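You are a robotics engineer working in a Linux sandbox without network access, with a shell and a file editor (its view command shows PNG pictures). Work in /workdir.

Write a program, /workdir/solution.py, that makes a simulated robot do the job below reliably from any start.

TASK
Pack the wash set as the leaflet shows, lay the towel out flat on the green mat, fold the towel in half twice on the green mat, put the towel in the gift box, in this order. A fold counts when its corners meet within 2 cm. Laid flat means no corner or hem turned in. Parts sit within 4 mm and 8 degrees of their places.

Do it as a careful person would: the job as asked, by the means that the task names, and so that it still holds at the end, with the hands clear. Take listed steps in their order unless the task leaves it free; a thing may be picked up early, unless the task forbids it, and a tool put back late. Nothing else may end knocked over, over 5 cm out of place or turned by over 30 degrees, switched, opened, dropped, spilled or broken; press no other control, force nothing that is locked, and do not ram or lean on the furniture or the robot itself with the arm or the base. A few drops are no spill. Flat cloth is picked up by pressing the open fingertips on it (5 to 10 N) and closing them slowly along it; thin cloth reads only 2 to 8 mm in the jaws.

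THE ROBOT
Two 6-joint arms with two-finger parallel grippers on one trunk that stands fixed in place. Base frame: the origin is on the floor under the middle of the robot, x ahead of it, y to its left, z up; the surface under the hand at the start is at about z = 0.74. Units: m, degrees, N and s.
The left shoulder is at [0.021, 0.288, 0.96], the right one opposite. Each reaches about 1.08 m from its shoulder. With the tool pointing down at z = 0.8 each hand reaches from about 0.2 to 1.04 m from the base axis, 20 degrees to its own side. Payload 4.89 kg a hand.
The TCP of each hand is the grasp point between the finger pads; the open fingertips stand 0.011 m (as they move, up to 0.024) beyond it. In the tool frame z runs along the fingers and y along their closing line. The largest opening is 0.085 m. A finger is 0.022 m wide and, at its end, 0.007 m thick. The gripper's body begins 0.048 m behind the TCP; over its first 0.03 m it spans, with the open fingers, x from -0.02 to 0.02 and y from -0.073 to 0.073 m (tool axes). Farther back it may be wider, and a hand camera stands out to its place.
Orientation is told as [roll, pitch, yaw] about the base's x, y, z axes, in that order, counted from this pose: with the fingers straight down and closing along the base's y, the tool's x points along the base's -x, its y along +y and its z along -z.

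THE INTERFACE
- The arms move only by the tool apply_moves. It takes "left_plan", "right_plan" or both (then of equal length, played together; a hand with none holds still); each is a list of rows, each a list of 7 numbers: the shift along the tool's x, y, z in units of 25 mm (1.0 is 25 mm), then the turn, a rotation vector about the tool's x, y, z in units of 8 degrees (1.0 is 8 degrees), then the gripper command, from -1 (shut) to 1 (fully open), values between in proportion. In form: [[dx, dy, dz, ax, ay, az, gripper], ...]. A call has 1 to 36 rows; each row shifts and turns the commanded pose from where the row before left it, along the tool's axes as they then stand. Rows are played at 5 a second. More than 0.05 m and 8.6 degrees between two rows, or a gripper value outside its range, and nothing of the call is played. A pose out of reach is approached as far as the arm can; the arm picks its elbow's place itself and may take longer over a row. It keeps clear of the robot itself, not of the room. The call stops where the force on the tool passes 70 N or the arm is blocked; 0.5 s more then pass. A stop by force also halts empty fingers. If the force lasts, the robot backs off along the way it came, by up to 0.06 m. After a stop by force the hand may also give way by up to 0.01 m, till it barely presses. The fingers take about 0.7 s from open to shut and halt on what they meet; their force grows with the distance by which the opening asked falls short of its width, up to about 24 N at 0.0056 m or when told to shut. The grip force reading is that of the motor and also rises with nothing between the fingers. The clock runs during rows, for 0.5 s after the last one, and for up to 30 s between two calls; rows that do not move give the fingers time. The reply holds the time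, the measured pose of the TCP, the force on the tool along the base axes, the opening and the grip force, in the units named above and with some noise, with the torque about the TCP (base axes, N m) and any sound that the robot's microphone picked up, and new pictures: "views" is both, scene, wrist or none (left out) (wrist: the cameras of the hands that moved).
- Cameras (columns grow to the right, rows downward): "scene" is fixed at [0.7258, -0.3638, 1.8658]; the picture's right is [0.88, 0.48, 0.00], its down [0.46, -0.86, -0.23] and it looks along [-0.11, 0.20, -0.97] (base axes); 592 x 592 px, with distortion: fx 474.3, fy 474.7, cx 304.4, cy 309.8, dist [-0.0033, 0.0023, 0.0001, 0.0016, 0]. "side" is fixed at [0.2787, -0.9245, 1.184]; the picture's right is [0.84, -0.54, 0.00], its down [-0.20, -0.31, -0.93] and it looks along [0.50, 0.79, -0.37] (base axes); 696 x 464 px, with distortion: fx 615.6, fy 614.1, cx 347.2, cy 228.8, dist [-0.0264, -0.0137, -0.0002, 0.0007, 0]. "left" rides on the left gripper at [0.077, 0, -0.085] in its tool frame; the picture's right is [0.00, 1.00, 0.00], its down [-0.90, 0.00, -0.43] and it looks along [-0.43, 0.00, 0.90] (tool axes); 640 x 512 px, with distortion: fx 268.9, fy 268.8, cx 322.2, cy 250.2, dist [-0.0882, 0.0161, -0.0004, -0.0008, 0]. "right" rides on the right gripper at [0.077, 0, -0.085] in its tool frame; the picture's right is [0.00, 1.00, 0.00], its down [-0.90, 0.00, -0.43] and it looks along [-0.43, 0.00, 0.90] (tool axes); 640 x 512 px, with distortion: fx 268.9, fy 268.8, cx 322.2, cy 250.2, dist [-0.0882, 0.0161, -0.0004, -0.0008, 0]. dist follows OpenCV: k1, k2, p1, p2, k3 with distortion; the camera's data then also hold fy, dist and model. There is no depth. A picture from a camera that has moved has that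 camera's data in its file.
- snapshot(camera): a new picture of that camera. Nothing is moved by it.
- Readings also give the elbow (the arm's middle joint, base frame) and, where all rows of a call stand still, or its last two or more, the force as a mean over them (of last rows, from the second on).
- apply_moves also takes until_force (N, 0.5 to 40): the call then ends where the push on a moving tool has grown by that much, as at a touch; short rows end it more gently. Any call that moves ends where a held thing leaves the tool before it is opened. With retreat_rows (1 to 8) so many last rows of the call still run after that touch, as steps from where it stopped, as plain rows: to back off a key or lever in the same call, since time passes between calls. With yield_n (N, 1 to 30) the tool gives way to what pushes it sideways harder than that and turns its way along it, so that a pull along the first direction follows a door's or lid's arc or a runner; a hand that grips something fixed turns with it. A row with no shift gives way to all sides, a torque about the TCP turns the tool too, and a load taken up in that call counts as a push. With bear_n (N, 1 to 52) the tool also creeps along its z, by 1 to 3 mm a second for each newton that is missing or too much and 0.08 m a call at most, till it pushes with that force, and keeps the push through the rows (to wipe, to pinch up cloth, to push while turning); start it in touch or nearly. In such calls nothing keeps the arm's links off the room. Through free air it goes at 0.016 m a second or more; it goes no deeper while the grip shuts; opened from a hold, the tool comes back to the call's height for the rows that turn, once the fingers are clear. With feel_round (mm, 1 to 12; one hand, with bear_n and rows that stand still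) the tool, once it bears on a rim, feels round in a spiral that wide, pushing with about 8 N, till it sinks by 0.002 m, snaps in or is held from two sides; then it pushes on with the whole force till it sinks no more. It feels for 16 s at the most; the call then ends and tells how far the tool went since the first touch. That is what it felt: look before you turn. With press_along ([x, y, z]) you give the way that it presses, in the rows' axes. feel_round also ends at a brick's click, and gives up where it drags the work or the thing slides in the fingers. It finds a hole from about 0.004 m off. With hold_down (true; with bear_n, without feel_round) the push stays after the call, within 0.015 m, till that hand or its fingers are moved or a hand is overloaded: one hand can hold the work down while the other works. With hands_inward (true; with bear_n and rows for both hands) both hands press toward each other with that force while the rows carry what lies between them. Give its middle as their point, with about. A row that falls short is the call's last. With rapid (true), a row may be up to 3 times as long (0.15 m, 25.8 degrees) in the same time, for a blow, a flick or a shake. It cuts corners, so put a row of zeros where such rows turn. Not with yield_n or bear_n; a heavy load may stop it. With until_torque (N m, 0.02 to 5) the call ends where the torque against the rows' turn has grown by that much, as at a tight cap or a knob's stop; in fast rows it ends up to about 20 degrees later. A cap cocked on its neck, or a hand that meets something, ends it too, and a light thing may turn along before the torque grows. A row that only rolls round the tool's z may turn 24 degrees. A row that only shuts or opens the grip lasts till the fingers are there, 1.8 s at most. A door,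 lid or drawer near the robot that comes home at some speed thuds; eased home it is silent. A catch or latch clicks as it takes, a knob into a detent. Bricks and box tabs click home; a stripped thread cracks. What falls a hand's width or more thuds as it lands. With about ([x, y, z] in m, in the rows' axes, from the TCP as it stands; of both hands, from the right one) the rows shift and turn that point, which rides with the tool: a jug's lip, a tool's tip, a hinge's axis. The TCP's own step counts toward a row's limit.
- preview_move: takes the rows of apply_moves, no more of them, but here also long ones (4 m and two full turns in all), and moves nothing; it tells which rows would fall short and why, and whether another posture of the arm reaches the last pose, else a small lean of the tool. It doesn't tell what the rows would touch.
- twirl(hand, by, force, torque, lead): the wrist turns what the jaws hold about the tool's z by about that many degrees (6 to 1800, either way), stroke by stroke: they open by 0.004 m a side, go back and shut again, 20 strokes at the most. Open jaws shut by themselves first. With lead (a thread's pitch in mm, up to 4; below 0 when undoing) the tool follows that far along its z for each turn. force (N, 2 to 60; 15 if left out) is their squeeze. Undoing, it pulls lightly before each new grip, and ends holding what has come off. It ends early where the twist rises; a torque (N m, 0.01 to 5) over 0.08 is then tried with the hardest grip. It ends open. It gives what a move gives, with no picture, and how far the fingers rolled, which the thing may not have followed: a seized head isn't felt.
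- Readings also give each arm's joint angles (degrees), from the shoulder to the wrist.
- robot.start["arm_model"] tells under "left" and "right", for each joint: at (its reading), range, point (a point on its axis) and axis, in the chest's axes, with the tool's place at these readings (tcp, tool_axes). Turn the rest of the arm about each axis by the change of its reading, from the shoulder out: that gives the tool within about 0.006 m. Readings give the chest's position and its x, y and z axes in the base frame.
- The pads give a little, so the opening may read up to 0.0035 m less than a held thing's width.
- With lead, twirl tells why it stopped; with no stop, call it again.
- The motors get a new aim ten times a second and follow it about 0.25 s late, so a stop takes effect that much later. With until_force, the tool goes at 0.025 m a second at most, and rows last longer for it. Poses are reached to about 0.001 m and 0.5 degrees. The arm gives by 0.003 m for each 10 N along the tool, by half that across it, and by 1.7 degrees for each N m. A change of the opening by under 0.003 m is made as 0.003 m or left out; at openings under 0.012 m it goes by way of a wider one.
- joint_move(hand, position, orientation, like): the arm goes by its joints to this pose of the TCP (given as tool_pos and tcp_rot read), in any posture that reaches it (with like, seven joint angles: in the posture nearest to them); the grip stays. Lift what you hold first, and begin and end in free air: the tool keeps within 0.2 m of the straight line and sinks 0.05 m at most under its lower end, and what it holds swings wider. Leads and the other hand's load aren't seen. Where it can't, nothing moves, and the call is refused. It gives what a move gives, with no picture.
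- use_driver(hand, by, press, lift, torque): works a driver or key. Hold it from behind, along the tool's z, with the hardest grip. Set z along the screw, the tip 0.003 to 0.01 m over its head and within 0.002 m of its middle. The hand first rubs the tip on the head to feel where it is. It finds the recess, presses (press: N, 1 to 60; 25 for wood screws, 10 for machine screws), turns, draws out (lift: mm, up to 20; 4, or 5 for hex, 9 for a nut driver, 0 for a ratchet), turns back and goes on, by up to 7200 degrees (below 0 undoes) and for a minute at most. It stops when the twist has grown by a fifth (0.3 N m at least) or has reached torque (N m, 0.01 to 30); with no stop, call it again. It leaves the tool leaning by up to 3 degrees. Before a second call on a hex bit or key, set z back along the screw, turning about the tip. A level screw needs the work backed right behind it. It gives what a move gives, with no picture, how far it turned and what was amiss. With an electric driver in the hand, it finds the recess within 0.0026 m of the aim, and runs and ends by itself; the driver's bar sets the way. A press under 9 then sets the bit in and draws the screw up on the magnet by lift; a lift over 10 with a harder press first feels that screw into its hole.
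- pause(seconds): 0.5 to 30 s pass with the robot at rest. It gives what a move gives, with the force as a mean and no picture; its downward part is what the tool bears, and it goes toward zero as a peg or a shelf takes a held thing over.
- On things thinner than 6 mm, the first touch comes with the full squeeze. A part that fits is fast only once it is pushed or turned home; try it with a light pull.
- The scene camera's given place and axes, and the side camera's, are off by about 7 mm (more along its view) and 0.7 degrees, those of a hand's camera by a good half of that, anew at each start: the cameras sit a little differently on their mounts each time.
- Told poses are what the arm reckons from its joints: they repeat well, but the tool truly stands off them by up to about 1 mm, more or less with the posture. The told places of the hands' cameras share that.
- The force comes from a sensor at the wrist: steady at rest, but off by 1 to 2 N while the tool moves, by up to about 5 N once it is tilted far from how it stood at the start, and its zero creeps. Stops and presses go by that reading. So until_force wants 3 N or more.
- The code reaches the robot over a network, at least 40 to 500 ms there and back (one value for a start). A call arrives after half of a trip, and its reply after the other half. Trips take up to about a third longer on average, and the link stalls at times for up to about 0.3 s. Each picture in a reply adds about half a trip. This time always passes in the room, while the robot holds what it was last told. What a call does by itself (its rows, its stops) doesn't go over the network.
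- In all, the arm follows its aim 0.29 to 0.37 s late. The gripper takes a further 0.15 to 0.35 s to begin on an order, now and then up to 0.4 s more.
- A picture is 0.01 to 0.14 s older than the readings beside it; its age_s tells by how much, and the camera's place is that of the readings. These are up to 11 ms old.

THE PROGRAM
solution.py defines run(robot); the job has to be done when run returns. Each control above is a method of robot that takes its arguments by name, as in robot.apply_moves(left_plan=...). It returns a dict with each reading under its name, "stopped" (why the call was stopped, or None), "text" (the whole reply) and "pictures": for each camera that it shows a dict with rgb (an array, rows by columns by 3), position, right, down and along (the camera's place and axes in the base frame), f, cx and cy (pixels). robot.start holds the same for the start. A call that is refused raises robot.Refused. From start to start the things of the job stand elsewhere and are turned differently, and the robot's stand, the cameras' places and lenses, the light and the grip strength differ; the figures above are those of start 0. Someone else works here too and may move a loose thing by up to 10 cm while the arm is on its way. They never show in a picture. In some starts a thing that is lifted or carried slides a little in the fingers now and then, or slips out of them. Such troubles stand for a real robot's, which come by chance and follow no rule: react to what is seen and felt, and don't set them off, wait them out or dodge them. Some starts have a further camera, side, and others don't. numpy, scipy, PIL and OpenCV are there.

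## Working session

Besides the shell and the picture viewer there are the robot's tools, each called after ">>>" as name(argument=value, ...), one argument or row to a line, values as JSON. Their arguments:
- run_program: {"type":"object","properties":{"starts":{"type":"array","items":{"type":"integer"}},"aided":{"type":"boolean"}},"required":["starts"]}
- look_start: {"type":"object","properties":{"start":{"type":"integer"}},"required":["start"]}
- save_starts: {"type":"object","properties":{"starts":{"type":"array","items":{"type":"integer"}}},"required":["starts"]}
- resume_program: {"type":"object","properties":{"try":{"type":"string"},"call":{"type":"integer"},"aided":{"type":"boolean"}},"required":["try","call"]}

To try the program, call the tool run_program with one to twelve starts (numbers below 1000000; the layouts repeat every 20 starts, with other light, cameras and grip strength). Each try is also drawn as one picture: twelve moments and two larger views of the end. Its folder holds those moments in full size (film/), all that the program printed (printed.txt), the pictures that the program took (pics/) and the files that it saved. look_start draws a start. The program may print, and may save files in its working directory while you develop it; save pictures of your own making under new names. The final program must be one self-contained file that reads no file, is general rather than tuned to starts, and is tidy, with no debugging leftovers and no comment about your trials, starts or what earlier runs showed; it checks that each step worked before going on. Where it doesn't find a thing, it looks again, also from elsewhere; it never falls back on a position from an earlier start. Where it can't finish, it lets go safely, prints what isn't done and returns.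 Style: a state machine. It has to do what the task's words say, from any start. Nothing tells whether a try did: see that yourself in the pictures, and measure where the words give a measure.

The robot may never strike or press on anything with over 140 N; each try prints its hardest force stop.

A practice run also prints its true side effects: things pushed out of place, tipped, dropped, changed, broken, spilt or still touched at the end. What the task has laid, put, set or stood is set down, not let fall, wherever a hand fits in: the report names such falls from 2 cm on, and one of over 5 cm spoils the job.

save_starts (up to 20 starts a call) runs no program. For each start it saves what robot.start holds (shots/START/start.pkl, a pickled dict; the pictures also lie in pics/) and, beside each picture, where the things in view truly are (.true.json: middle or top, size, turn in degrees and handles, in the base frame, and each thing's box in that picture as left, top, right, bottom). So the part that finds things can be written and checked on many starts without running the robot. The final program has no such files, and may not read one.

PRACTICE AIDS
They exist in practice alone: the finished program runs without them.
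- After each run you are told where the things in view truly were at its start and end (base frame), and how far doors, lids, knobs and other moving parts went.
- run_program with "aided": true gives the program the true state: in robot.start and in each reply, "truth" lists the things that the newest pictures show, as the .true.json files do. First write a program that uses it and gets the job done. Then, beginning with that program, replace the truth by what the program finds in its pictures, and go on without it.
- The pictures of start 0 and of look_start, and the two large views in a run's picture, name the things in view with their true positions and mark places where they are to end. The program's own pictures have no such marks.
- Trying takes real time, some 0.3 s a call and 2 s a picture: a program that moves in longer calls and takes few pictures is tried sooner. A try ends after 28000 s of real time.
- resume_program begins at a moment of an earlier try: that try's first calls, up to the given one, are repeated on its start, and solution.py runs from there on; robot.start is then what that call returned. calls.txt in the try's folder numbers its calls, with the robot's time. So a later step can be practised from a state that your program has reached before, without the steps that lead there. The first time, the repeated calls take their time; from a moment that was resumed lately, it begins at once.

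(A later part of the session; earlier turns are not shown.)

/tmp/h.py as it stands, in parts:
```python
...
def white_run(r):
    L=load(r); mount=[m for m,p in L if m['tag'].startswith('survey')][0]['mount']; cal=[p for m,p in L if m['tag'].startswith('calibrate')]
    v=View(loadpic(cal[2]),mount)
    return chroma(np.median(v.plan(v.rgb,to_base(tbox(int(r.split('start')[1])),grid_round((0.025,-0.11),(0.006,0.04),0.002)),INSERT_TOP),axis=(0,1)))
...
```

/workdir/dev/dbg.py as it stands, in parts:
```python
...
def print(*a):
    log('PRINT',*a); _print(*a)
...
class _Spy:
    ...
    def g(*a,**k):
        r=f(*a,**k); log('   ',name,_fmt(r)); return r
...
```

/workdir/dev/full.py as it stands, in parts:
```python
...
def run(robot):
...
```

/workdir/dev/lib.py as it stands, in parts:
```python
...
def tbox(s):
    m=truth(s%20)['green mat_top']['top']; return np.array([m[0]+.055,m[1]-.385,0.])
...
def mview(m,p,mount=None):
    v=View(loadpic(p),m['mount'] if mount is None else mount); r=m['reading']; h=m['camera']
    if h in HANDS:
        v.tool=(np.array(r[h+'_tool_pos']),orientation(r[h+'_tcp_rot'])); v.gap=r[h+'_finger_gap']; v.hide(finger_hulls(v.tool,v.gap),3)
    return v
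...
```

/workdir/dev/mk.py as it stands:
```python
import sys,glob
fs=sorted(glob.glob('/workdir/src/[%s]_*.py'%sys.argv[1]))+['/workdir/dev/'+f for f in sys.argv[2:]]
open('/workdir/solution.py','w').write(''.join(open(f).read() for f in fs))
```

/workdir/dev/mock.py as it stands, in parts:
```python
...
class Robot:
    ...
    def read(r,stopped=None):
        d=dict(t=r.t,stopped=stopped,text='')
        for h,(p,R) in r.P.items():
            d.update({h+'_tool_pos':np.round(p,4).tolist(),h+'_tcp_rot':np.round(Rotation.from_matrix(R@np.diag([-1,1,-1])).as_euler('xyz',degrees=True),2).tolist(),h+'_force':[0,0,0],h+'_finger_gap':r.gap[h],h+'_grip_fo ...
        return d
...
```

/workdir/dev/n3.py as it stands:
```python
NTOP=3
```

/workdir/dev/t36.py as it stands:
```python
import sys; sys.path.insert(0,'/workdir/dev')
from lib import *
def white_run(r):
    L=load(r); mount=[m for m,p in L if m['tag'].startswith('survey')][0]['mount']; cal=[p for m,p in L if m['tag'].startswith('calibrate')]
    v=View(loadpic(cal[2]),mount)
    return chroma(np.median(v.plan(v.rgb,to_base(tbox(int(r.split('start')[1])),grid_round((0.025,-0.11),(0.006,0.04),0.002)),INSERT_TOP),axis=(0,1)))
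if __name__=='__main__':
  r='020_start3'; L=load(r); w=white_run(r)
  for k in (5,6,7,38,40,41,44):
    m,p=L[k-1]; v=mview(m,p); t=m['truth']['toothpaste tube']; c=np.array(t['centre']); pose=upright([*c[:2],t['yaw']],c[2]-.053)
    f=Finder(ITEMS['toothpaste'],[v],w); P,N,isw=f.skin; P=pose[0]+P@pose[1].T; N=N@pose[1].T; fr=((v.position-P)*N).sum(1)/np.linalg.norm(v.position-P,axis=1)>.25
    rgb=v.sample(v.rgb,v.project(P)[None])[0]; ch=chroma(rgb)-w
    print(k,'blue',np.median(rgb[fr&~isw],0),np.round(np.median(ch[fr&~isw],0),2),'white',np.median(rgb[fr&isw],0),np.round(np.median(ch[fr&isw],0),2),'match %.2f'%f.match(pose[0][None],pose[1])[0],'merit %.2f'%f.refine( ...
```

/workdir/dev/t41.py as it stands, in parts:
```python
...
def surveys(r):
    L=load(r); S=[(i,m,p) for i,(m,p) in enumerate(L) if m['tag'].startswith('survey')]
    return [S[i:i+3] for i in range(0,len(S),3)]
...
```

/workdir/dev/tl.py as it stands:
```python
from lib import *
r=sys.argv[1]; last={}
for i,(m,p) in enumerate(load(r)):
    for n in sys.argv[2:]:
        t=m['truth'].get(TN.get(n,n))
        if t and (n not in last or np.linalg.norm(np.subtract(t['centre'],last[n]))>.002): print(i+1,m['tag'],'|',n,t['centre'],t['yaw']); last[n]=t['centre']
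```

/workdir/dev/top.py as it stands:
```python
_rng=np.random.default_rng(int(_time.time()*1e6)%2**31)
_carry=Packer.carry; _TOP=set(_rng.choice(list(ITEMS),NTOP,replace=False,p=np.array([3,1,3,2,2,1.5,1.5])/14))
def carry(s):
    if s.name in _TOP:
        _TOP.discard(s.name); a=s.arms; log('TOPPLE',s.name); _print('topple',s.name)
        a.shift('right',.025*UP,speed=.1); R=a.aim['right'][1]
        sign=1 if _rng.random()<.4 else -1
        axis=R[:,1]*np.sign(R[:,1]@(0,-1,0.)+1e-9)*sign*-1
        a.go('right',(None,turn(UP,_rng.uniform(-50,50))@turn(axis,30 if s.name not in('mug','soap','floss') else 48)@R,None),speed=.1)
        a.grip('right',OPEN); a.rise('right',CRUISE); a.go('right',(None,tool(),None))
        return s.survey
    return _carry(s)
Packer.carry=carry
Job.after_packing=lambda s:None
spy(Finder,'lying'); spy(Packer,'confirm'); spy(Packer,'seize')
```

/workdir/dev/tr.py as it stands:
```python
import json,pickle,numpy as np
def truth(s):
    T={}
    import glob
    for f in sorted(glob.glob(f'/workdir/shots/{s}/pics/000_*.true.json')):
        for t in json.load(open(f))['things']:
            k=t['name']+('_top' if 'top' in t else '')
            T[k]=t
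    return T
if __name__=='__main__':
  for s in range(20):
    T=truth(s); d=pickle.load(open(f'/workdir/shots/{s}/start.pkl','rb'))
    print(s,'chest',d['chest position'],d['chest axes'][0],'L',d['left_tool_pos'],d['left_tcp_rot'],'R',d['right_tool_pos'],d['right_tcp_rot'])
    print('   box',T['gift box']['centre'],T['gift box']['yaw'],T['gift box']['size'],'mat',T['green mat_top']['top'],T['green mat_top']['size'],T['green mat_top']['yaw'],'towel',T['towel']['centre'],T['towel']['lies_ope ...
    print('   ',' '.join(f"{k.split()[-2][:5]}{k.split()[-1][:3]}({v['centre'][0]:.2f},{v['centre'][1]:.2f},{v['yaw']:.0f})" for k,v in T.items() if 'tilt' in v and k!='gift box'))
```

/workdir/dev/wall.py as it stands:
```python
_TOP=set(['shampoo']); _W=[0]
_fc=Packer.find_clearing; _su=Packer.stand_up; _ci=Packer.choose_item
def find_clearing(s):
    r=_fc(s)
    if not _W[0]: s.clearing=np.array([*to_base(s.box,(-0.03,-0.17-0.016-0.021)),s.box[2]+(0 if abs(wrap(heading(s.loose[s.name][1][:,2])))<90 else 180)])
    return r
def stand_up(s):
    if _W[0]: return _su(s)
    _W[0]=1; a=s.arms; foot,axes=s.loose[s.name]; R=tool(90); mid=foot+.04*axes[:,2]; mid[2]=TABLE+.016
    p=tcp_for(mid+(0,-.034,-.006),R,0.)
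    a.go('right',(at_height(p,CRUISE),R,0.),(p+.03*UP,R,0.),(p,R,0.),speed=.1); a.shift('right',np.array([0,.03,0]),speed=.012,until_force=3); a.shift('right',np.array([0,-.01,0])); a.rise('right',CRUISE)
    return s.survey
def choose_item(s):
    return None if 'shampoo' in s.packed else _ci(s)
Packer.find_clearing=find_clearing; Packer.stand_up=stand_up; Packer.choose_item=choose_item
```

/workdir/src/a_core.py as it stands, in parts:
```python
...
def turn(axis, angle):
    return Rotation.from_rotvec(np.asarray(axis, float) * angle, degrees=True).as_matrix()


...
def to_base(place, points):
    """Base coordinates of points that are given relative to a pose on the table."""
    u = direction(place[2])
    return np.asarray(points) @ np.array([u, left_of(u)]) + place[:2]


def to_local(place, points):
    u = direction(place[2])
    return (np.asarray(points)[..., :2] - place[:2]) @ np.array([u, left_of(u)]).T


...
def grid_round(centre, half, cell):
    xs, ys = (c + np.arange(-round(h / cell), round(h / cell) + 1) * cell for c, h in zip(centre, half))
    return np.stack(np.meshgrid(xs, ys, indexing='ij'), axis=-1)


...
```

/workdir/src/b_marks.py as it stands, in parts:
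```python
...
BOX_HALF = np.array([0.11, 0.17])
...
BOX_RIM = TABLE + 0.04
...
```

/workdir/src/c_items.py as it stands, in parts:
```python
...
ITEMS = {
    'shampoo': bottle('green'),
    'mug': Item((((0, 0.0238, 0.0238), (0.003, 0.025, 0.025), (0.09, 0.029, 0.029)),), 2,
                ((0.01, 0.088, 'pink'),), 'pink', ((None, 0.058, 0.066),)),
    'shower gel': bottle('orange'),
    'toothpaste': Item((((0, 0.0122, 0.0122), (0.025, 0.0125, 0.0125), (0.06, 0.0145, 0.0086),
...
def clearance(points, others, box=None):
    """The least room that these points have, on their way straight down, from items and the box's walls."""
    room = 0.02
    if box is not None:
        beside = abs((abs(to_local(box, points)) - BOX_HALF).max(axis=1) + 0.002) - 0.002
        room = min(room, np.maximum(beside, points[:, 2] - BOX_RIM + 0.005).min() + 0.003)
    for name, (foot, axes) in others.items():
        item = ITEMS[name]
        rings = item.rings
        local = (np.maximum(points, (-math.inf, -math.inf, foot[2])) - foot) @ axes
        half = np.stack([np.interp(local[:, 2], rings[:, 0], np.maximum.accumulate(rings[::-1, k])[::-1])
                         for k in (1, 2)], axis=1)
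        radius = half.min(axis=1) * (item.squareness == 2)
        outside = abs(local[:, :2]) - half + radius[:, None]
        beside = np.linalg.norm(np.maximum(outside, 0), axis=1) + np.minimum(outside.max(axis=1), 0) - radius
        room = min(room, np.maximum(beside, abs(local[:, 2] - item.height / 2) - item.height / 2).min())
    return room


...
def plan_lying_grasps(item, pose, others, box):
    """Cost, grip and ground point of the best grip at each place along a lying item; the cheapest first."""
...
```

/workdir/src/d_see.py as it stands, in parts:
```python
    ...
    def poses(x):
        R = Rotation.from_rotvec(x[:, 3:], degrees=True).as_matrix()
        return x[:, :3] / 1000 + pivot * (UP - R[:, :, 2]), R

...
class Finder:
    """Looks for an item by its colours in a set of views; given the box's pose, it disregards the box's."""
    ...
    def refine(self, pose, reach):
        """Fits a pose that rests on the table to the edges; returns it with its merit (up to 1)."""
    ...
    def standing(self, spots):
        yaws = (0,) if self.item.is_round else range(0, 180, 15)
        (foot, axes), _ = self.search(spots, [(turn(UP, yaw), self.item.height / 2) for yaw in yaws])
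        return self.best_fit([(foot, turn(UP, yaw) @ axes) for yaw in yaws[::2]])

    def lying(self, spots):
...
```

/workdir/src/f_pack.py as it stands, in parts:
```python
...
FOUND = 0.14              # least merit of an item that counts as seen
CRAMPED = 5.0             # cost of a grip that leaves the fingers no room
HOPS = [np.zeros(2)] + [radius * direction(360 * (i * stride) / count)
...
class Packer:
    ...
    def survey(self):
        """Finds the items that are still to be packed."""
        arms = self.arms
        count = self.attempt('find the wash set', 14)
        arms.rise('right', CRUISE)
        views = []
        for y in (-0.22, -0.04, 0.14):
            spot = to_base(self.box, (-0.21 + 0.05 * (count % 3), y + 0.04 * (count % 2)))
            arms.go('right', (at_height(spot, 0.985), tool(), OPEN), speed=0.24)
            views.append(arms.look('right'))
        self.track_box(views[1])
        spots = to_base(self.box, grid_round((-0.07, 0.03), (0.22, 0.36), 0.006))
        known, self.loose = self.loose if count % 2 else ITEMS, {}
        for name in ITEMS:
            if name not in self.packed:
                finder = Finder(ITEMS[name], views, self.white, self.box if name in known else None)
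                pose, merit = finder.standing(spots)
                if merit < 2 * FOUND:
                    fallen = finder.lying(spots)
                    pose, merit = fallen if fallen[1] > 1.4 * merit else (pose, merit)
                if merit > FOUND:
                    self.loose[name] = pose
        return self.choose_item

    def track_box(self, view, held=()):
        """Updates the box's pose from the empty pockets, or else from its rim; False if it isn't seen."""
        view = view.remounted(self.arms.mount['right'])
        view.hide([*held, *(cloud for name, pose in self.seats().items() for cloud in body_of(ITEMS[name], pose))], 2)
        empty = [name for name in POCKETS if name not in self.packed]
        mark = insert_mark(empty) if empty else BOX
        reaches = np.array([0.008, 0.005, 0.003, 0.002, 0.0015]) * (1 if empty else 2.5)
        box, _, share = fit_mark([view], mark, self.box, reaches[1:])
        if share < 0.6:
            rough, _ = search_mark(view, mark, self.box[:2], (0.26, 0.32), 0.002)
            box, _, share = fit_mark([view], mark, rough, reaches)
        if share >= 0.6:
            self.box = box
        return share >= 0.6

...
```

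```bash
cd /workdir/dev; python3 rs.py 022_start42 022_start49 | cut -c1-200; grep -A7 "STATE pick_up" ../runs/022_start42/log.txt | sed -n 9,26p | cut -c1-200; cat > t48.py <<'EOF'
from lib import *
ITEMS_=ITEMS['shampoo']; box=np.array([.875,-.23,0.])
for gap in (0,.005,.01,.015,.02):
    pose=(np.array([.8,-.23-.17-.016-gap,.756]),turn((0,1,0),90))
    P=plan_lying_grasps(ITEMS_,pose,{},box); print(gap,[(round(c,1),g.width,g.tilt,round(q[0]-.8,3)) for c,g,q in P[:3]])
EOF
python3 t48.py
```

```text
== 022_start42
 find_box calibrate
 survey s.28 s.35 s.36 s.47 s.27 L0.09 s.40 s.39
 approach:shampoo g317 TOPPLE
 survey s.05 L0.43 s.35 s.35 s.42 s.34 s.39 s.33
 find_clearing:shampoo pick_up #17@[0.647, -0.077, 0.756] g317 lay_aside stand_up
 survey s.05 L0.24 s.35 s.38 s.49 s.38 s.30
 find_clearing:shampoo pick_up #22@[0.846, -0.416, 0.756] [seize]touch z=0.7882 !seize
 survey s.09 L0.22 s.36 s.48 s.25 L0.08 s.41 s.42
 find_clearing:shampoo pick_up #27@[0.846, -0.416, 0.756] [seize]touch z=0.7881 !seize
 survey s.03 L0.25 s.37 s.41 s.35 s.37 s.32
 find_clearing:shampoo pick_up #32@[0.846, -0.416, 0.756] [seize]touch z=0.7881 !seize
 survey s.02 L0.22 s.37 s.38 s.41 s.41 s.34
 find_clearing:shampoo pick_up #37@[0.846, -0.416, 0.756] [seize]touch z=0.7883 !seize
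 survey s.06 L0.23 s.36 s.48 s.28 s.40 s.40
 find_clearing:shampoo pick_up #42@[0.846, -0.416, 0.756] [seize]touch z=0.7881 !seize
 survey s.06 L0.22 s.37 s.42 s.33 s.38 s.32
 find_clearing:shampoo
== 022_start49
 find_box calibrate
 survey s.37 s.42 s.42 s.36 s.39 s.46 s.41
 approach:shampoo g32 TOPPLE
 survey s.11 L0.40 s.40 s.41 s.36 s.42 s.47 s.43
 approach:mug [seize]touch z=0.8465 !seize
 survey s.10 L0.43 s.42 s.40 s.40 s.42 s.45 s.40
 find_clearing:shampoo pick_up #21@[0.631, -0.161, 0.756] g32 lay_aside stand_up
 survey s.06 L0.19 s.41 s.36 s.40 s.45 s.41
 find_clearing:shampoo pick_up #26@[0.796, -0.514, 0.756] [seize]touch z=0.788 !seize
 survey s.01 L0.22 s.40 s.34 s.39 s.50 s.41
 find_clearing:shampoo pick_up #31@[0.796, -0.514, 0.756] [seize]touch z=0.7878 !seize
 survey s.06 L0.19 s.37 s.36 s.44 s.43 s.45
 find_clearing:shampoo pick_up #36@[0.796, -0.514, 0.756] [seize]touch z=0.7878 !seize
 survey s.09 L0.18 s.42 s.35 s.39 s.45 s.42
 find_clearing:shampoo pick_up #41@[0.796, -0.514, 0.756] [seize]touch z=0.7877 !seize
 survey s.06 L0.19 s.39 s.35 s.41 s.47 s.44
 find_clearing:shampoo pick_up #46@[0.796, -0.514, 0.756] [seize]touch z=0.7879 !seize
 survey s.06 L0.22 s.39 s.36 s.41 s.46 s.42
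 find_clearing:shampoo
--
STATE pick_up shampoo
  [pick_up] t=215.1/783 r p=[0.8279, -0.4162, 0.8991] r=[0.2, -0.1, 0.0] F=[0.0, -0.5, 1.0] gap=0.0851 gf=0.0 
  look 22 right pick_up shampoo
    confirm True
  [seize] t=217.1/787 r p=[0.8527, -0.4155, 0.8997] r=[0.1, 0.1, 0.5] F=[0.2, 0.3, -0.1] gap=0.0432 gf=0.1 
  [seize] t=222.6/792 r p=[0.8524, -0.4157, 0.7882] r=[0.1, 0.1, 0.5] F=[-0.5, 0.1, 0.5] gap=0.0432 gf=0.6 stopped in row 25 (right hand): the force on the tool changed by as much as was asked; the co
    seize False
STATE survey shampoo
--
STATE pick_up shampoo
  [pick_up] t=265.2/1161 r p=[0.8288, -0.4142, 0.8988] r=[0.2, -0.1, 0.0] F=[-0.1, -0.2, 0.3] gap=0.0851 gf=0.0 
  look 27 right pick_up shampoo
    confirm True
  [seize] t=267.1/1165 r p=[0.8455, -0.4156, 0.8994] r=[0.2, 0.0, 0.4] F=[0.0, 0.6, 0.1] gap=0.0432 gf=0.1 
  [seize] t=272.6/1170 r p=[0.8453, -0.4152, 0.7881] r=[0.3, 0.0, 0.4] F=[-0.1, -0.1, 1.5] gap=0.0432 gf=0.1 stopped in row 25 (right hand): the force on the tool changed by as much as was asked; the 
    seize False
STATE survey shampoo
0 [(np.float64(1.2), np.float64(0.032), 0, np.float64(0.04)), (np.float64(1.3), np.float64(0.032), 0, np.float64(0.048)), (np.float64(1.3), np.float64(0.032), 0, np.float64(0.032))]
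0.005 [(np.float64(3.6), np.float64(0.032), 0, np.float64(0.04)), (np.float64(3.7), np.float64(0.032), 0, np.float64(0.048)), (np.float64(3.7), np.float64(0.032), 0, np.float64(0.032))]
0.01 [(np.float64(2.8), np.float64(0.023066666666666666), 0, np.float64(0.088)), (np.float64(4.6), np.float64(0.032), 0, np.float64(0.04)), (np.float64(4.7), np.float64(0.032), 0, np.float64(0.048))]
0.015 [(np.float64(1.4), np.float64(0.023066666666666666), 0, np.float64(0.088)), (np.float64(1.8), np.float64(0.032), 0, np.float64(0.04)), (np.float64(1.9), np.float64(0.032), 0, np.float64(0.048))]
0.02 [(np.float64(0.5), np.float64(0.032), 0, np.float64(0.04)), (np.float64(0.6), np.float64(0.032), 0, np.float64(0.048)), (np.float64(0.6), np.float64(0.032), 0, np.float64(0.032))]
```

```bash
cd /workdir/dev; python3 tl.py 022_start49 mug | head -4;  grep -A9 -m1 "STATE approach mug" ../runs/022_start49/log.txt | cut -c1-200; grep -m2 -n "standing" ../runs/022_start49/log.txt | tail -1;  grep -n "standing" ../runs/022_start49/log.txt | sed -n '9p;16p'; grep -A9 "STATE approach mug" ../runs/022_start49/log.txt | tail -9| cut -c1-200
```

```text
1 calibrate None | mug [0.651, -0.5, 0.785] -124.0
13 survey mug | mug [0.672, -0.552, 0.785] -125.0
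17 carry mug | mug [0.794, -0.408, 0.913] -125.0
18 carry mug | mug [0.893, -0.409, 0.85] -126.0
STATE approach mug
    plan_grasp Grasp(width=0.058, height=0.066, tilt=0, pick_yaw=0, put_yaw=0)
  [approach] t=121.6/469 r p=[0.6503, -0.4998, 0.8999] r=[0.0, -0.1, 0.1] F=[-0.3, 0.1, -0.2] gap=0.0684 gf=0.0 
  look 12 right approach mug
    refine pink [-0.1224, -0.225, 0.0] 0.4858
    confirm True
    refine orange [-0.2901, -1.1507, 0.0] 0.4232
STATE take mug
    plan_grasp Grasp(width=0.058, height=0.066, tilt=0, pick_yaw=0, put_yaw=0)
  [seize] t=124.2/475 r p=[0.6503, -0.4997, 0.8999] r=[0.0, -0.1, 0.1] F=[-0.1, 0.0, -0.1] gap=0.0684 gf=0.0 
26:    standing (([0.6499, -0.5, 0.74],R[0.0, 0.0, 0.0]),0.427)
66:    standing (([0.6501, -0.4998, 0.74],R[0.0, 0.0, 0.0]),0.407)
97:    standing (([0.6703, -0.5511, 0.74],R[0.0, 0.0, 0.0]),0.428)
    plan_grasp Grasp(width=0.058, height=0.066, tilt=0, pick_yaw=0, put_yaw=0)
  [approach] t=169.3/631 r p=[0.6703, -0.5516, 0.9001] r=[0.1, 0.0, -0.3] F=[0.3, -0.3, -0.5] gap=0.0684 gf=0.1 
  look 16 right approach mug
    refine pink [0.2193, -0.2526, 0.0] 0.4468
    confirm True
STATE take mug
    plan_grasp Grasp(width=0.058, height=0.066, tilt=0, pick_yaw=0, put_yaw=0)
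  [seize] t=171.7/635 r p=[0.6703, -0.5515, 0.9001] r=[0.1, 0.0, -0.3] F=[0.3, 0.0, -0.2] gap=0.0684 gf=0.1 
  [seize] t=175.7/639 r p=[0.6701, -0.5516, 0.8251] r=[0.1, 0.0, 0.2] F=[0.4, -0.1, 0.5] gap=0.0684 gf=0.0 
```

```bash
cd /workdir; python3 - <<'EOF'
def sub(f,a,b):
    s=open(f).read(); assert s.count(a)==1,(f,a,s.count(a)); open(f,'w').write(s.replace(a,b))
D='src/d_see.py'; F='src/f_pack.py'; C='src/c_items.py'
sub(C,'''        beside = abs((abs(to_local(box, points)) - BOX_HALF).max(axis=1) + 0.002) - 0.002
        room = min(room, np.maximum(beside, points[:, 2] - BOX_RIM + 0.005).min() + 0.003)
''','''        outward = (abs(to_local(box, points)) - BOX_HALF).max(axis=1)
        beside = outward if outward.mean() > 0 else -outward - 0.004
        room = min(room, np.maximum(beside, points[:, 2] - BOX_RIM + 0.005).min())
''')
s=open(F).read()
i=s.index('        spots = to_base(self.box, grid_round((-0.07'); j=s.index('    def track_box(')
s=s[:i]+'''        poses = {name: self.locate(name, views, count) for name in ITEMS if name not in self.packed}
        self.loose = {name: pose for name, pose in poses.items() if pose}
        return self.choose_item

    def locate(self, name, views, count):
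        """The item's pose, or None. One that was missing is looked for in the box as well, every other time."""
        in_box_too = count % 2 and name not in self.loose
        finder = Finder(ITEMS[name], views, self.white, None if in_box_too else self.box)
        if name in self.loose and name != self.name:
            pose, merit = finder.refine(self.loose[name], 2.0)
            if merit > 1.8 * FOUND:
                return pose
        spots = to_base(self.box, grid_round((-0.07, 0.03), (0.22, 0.36), 0.006))
        pose, merit = finder.standing(spots)
        if merit < 1.8 * FOUND:
            fallen = finder.lying(spots)
            pose, merit = fallen if fallen[1] > 1.4 * merit else (pose, merit)
        return pose if merit > FOUND else None

'''+s[j:]
open(F,'w').write(s)
EOF
cd dev; python3 t48.py; cat > t49.py <<'EOF'
from t41 import *
import cProfile,pstats
r='022_start42'; S=surveys(r)[2]; V=[mview(m,p) for _,m,p in S]; box=tbox(42)
spots=to_base(box,grid_round((-0.07,0.03),(0.22,0.36),0.006)); f=Finder(ITEMS['shampoo'],V,white_run(r),box)
cProfile.run('f.standing(spots);f.lying(spots)','/tmp/p'); pstats.Stats('/tmp/p').sort_stats('cumtime').print_stats(14)
EOF
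python3 t49.py | cut -c1-150 | tail -20
```

```text
0 [(np.float64(17.1), np.float64(0.023066666666666666), 0, np.float64(0.088)), (np.float64(20.5), np.float64(0.032), 0, np.float64(0.04)), (np.float64(20.6), np.float64(0.032), 0, np.float64(0.048))]
0.005 [(np.float64(11.6), np.float64(0.023066666666666666), 0, np.float64(0.088)), (np.float64(15.6), np.float64(0.032), 0, np.float64(0.04)), (np.float64(15.7), np.float64(0.032), 0, np.float64(0.048))]
0.01 [(np.float64(6.1), np.float64(0.023066666666666666), 0, np.float64(0.088)), (np.float64(10.1), np.float64(0.032), 0, np.float64(0.04)), (np.float64(10.2), np.float64(0.032), 0, np.float64(0.048))]
0.015 [(np.float64(2.8), np.float64(0.023066666666666666), 0, np.float64(0.088)), (np.float64(5.1), np.float64(0.032), 0, np.float64(0.04)), (np.float64(5.2), np.float64(0.032), 0, np.float64(0.048))]
0.02 [(np.float64(1.2), np.float64(0.023066666666666666), 0, np.float64(0.088)), (np.float64(1.3), np.float64(0.032), 0, np.float64(0.04)), (np.float64(1.4), np.float64(0.032), 0, np.float64(0.048))]
   Ordered by: cumulative time
   List reduced from 188 to 14 due to restriction <14>

   ncalls  tottime  percall  cumtime  percall filename:lineno(function)
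        1    0.000    0.000   39.596   39.596 {built-in method builtins.exec}
        1    0.000    0.000   39.596   39.596 <string>:1(<module>)
        2    0.004    0.002   37.615   18.808 /workdir/src/d_see.py:162(search)
        1    0.000    0.000   34.621   34.621 /workdir/src/d_see.py:181(lying)
      210    0.060    0.000   30.021    0.143 /workdir/src/d_see.py:156(guesses)
      217    6.258    0.029   29.963    0.138 /workdir/src/d_see.py:123(match)
     3467    7.056    0.002   14.092    0.004 /workdir/src/a_core.py:167(project)
        4    0.000    0.000    9.561    2.390 /workdir/src/d_see.py:153(best_fit)
       19    0.001    0.000    9.561    0.503 /workdir/src/d_see.py:144(refine)
       19    0.006    0.000    9.533    0.502 /workdir/src/d_see.py:43(fit_item)
       38    0.071    0.002    8.981    0.236 /workdir/src/d_see.py:32(climb)
      342    0.024    0.000    8.733    0.026 /workdir/src/d_see.py:72(<lambda>)
      361    1.990    0.006    8.716    0.024 /workdir/src/d_see.py:57(strength)
   254/59    0.000    0.000    7.342    0.124 {built-in method builtins.max}
```

```bash
cd /workdir; sed -i 's/^CRAMPED = 5.0 /CRAMPED = 4.0 /' src/f_pack.py; python3 dev/mk.py a-g dbg.py full.py n3.py top.py wall.py
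```

```text
(no output)
```

>>> run_program(
  starts=[42,47],
  aided=true,
)

```text
start 42: the program ran to its end; ended at 329 s after 127 calls; force stops 0; side effects: none; picture: runs/023_start42/film.png
truly, at the start (base frame, m): tooth mug middle [0.671, -0.367, 0.785], turned 72.0 degrees; shampoo bottle middle [0.669, -0.066, 0.786], turned -80.0 degrees; shower gel bottle middle [0.66, -0.228, 0.786], turned -23.0 degrees; toothpaste tube middle [0.719, -0.14, 0.793], turned 104.0 degrees; travel toothbrush middle [0.694, -0.276, 0.797], turned -84.0 degrees; guest soap middle [0.649, -0.148, 0.773], turned -60.0 degrees; floss pack middle [0.722, -0.214, 0.769], turned -32.0 degrees; towel middle [0.802, 0.422, 0.759], its own corners [[0.814, 0.511, 0.744], [0.844, 0.391, 0.742], [0.729, 0.309, 0.745], [0.732, 0.508, 0.743]], 37% lying open; green mat top [0.82, 0.155, 0.742], turned -90.0 degrees; gift box top [0.875, -0.168, 0.744], turned -90.0 degrees
truly, at the end (base frame, m): tooth mug middle [0.943, -0.308, 0.789], turned 72.0 degrees; shampoo bottle middle [0.943, -0.372, 0.79], turned 1.0 degrees; shower gel bottle middle [0.66, -0.228, 0.786], turned -23.0 degrees; toothpaste tube middle [0.719, -0.14, 0.793], turned 104.0 degrees; travel toothbrush middle [0.694, -0.276, 0.797], turned -84.0 degrees; guest soap middle [0.649, -0.148, 0.773], turned -60.0 degrees; floss pack middle [0.722, -0.214, 0.769], turned -32.0 degrees; towel middle [0.802, 0.422, 0.759], its own corners [[0.814, 0.511, 0.744], [0.844, 0.391, 0.742], [0.729, 0.309, 0.745], [0.732, 0.508, 0.743]], 37% lying open; green mat top [0.82, 0.155, 0.742], turned -90.0 degrees; gift box top [0.875, -0.167, 0.744], turned -90.0 degrees; gift box middle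 [0.875, -0.229, 0.76], turned -90.0 degrees; leaflet middle [1.137, -0.071, 0.873], turned -101.0 degrees
topple shampoo
survey*3 choose_item*5 approach*3 take*3 carry*3 insert*2 release*2 check_seat*2 find_clearing*2 pick_up*4 lay_aside*2 stand_up*2 nudge*2

start 47: the program ran to its end; ended at 346 s after 124 calls; force stops 0; side effects: none; picture: runs/023_start47/film.png
truly, at the start (base frame, m): tooth mug middle [0.616, -0.329, 0.785], turned 85.0 degrees; shampoo bottle middle [0.601, -0.022, 0.786], turned 101.0 degrees; shower gel bottle middle [0.685, -0.39, 0.786], turned 63.0 degrees; toothpaste tube middle [0.624, -0.189, 0.793], turned -125.0 degrees; travel toothbrush middle [0.586, -0.135, 0.797], turned -113.0 degrees; guest soap middle [0.644, -0.086, 0.773], turned 86.0 degrees; floss pack middle [0.654, -0.023, 0.769], turned -61.0 degrees; towel middle [0.784, 0.523, 0.758], its own corners [[0.739, 0.604, 0.745], [0.835, 0.525, 0.742], [0.785, 0.388, 0.745], [0.68, 0.556, 0.743]], 36% lying open; green mat top [0.77, 0.205, 0.742], turned -90.0 degrees; gift box top [0.825, -0.118, 0.744], turned -90.0 degrees; gift box middle [0.825, -0.18, 0.76], turned -90.0 degrees
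truly, at the end (base frame, m): tooth mug middle [0.893, -0.258, 0.789], turned 85.0 degrees; shampoo bottle middle [0.893, -0.323, 0.79], turned 91.0 degrees; shower gel bottle middle [0.685, -0.39, 0.786], turned 63.0 degrees; toothpaste tube middle [0.624, -0.189, 0.793], turned -125.0 degrees; travel toothbrush middle [0.586, -0.135, 0.797], turned -113.0 degrees; guest soap middle [0.644, -0.086, 0.773], turned 86.0 degrees; floss pack middle [0.692, -0.002, 0.75], turned -57.0 degrees; towel middle [0.784, 0.523, 0.758], its own corners [[0.739, 0.604, 0.745], [0.835, 0.525, 0.742], [0.785, 0.388, 0.745], [0.68, 0.556, 0.743]], 36% lying open; green mat top [0.77, 0.205, 0.742], turned -90.0 degrees; gift box top [0.825, -0.118, 0.744], turned -90.0 degrees; gift box middle [0.825, -0.18, 0.76], turned -90.0 degrees; leaflet middle [1.162, -0.069, 0.873], turned -93.0 degrees
topple shampoo
survey*3 choose_item*5 approach*3 take*3 carry*3 insert*2 release*2 check_seat*2 find_clearing*2 pick_up*4 lay_aside*2 stand_up*2 nudge*2
```

```bash
cd /workdir; python3 dev/tl.py 023_start47 floss; python3 dev/mk.py a-g dbg.py full.py; cat dev/cy.py
```

```text
1 calibrate None | floss [0.654, -0.023, 0.769] -61.0
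9 survey shampoo | floss [0.692, -0.002, 0.75] -57.0
"""per-cycle towel summary: cy.py RUN [P keys]; montage of last looks -> v/a.png ; seq mode: cy.py RUN seq S"""
from lib import *
mm=lambda a:' '.join('%d,%d'%tuple(x) for x in np.round(np.array(a).reshape(-1,2)*1000))
def tile(m,p,mat,c,half,res,lab):
    v=mview(m,p); g=to_base(mat,grid_round(c,half,res))[::-1,::-1]; im=np.ascontiguousarray(v.plan(v.rgb,g,0.752))
    for q in m['truth'].get('towel',{}).get('own_corners',[]): cv2.circle(im,tuple(int(round(x)) for x in ((np.add(c,half)-to_local(mat,np.array(q)))/res)[::-1]),2,(255,0,0))
    return label(im,lab)
def looks(r):
    return [(m,p) for m,p in load(r) if m['tag'].startswith('T') and ':' not in m['tag'] and m['camera']!='scene' and m['reading'][m['camera']+'_tool_pos'][2]>.97 and m['tag']!='Tlay_packet']
def cycles(r):
    L=looks(r); out=[]; log=open(f'/workdir/runs/{r}/log.txt').read().split('\n'); par=None; PP=[]
    for l in log:
        if l.startswith('PARAM'): par=eval(l[6:])
        if l.startswith('  look '): PP.append(par)
    idx={p:i for i,(m,p) in enumerate(load(r))}
    for i,(m,p) in enumerate(L):
        if 'towel' not in m['truth']: continue
        t=m['tag'][1:]
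        if t=='fold_first':
            C=np.array(L[i-1][0]['truth']['towel']['own_corners']); k=np.argsort(C[:,1]); order=[*sorted(k[:2],key=lambda i:-C[i,0]),*sorted(k[2:],key=lambda i:C[i,0])]
            out.append(dict(P=PP[idx[p]],s=int(r.split('start')[1]),flat=C[order],flat_l=L[i-1]))
        if out and t in('fold_first','fold_second','check_overhang','check_packet') and not(t=='check_packet' and t in out[-1]):
            out[-1][t]=np.array(m['truth']['towel']['own_corners'])[order]; out[-1][t+'_l']=(m,p)
    return out
spread=lambda C,n=2:np.linalg.norm(C[:,None,:n]-C[None,:,:n],axis=-1).max()*1000
if __name__=='__main__':
  rows=[]
  if sys.argv[2:3]==['seq']:
    s=int(sys.argv[3]); mat=np.array([*truth(s%20)['green mat_top']['top'][:2],0])
    for i,(m,p) in enumerate(looks(f'{sys.argv[1]}_start{s}')[3:]): rows.append(tile(m,p,mat,(0,0.02),(.25,.42),.003,f'{i} {m["tag"][1:]}'))
    save('a',grid(rows[:42],7)); sys.exit()
  for r in sorted(runs_of(sys.argv[1]),key=lambda r:int(r.split('start')[1])):
    s=int(r.split('start')[1]); mat=np.array([*truth(s%20)['green mat_top']['top'][:2],0])
    for c in cycles(r):
        C=c['fold_first'][:,:2]; line=f'{s:2d} R {mm(C[1]-C[0])} L {mm(C[2]-C[3])}'
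        if 'fold_second' in c: C=c['fold_second'][:,:2]; line+=f' |F2 {mm(C[1:]-C[0])} ={spread(C):.0f}'; rows.append(tile(*c['fold_second_l'],mat,(-.06,-.07),(.12,.12),.0015,f'{s} F2'))
        if 'check_packet' in c:
            C=c['check_packet']; line+=f' |box {mm(to_local(np.array([0,0,-90]),C[1:]-C[0]))} ={spread(C):.0f}/{spread(C,3):.0f} at {mm(c["check_packet_l"][0]["truth"]["towel"]["centre"][:2]-mat[:2]-(.055,-.323))}'
            rows.append(tile(*c['check_packet_l'],mat,(.055,-.323),(.12,.12),.0015,f'{s} {spread(C):.0f}'))
        print(line,' '.join(f'{k}={c["P"][k]}' for k in sys.argv[2:]))
  save('a',grid(rows,12))
```

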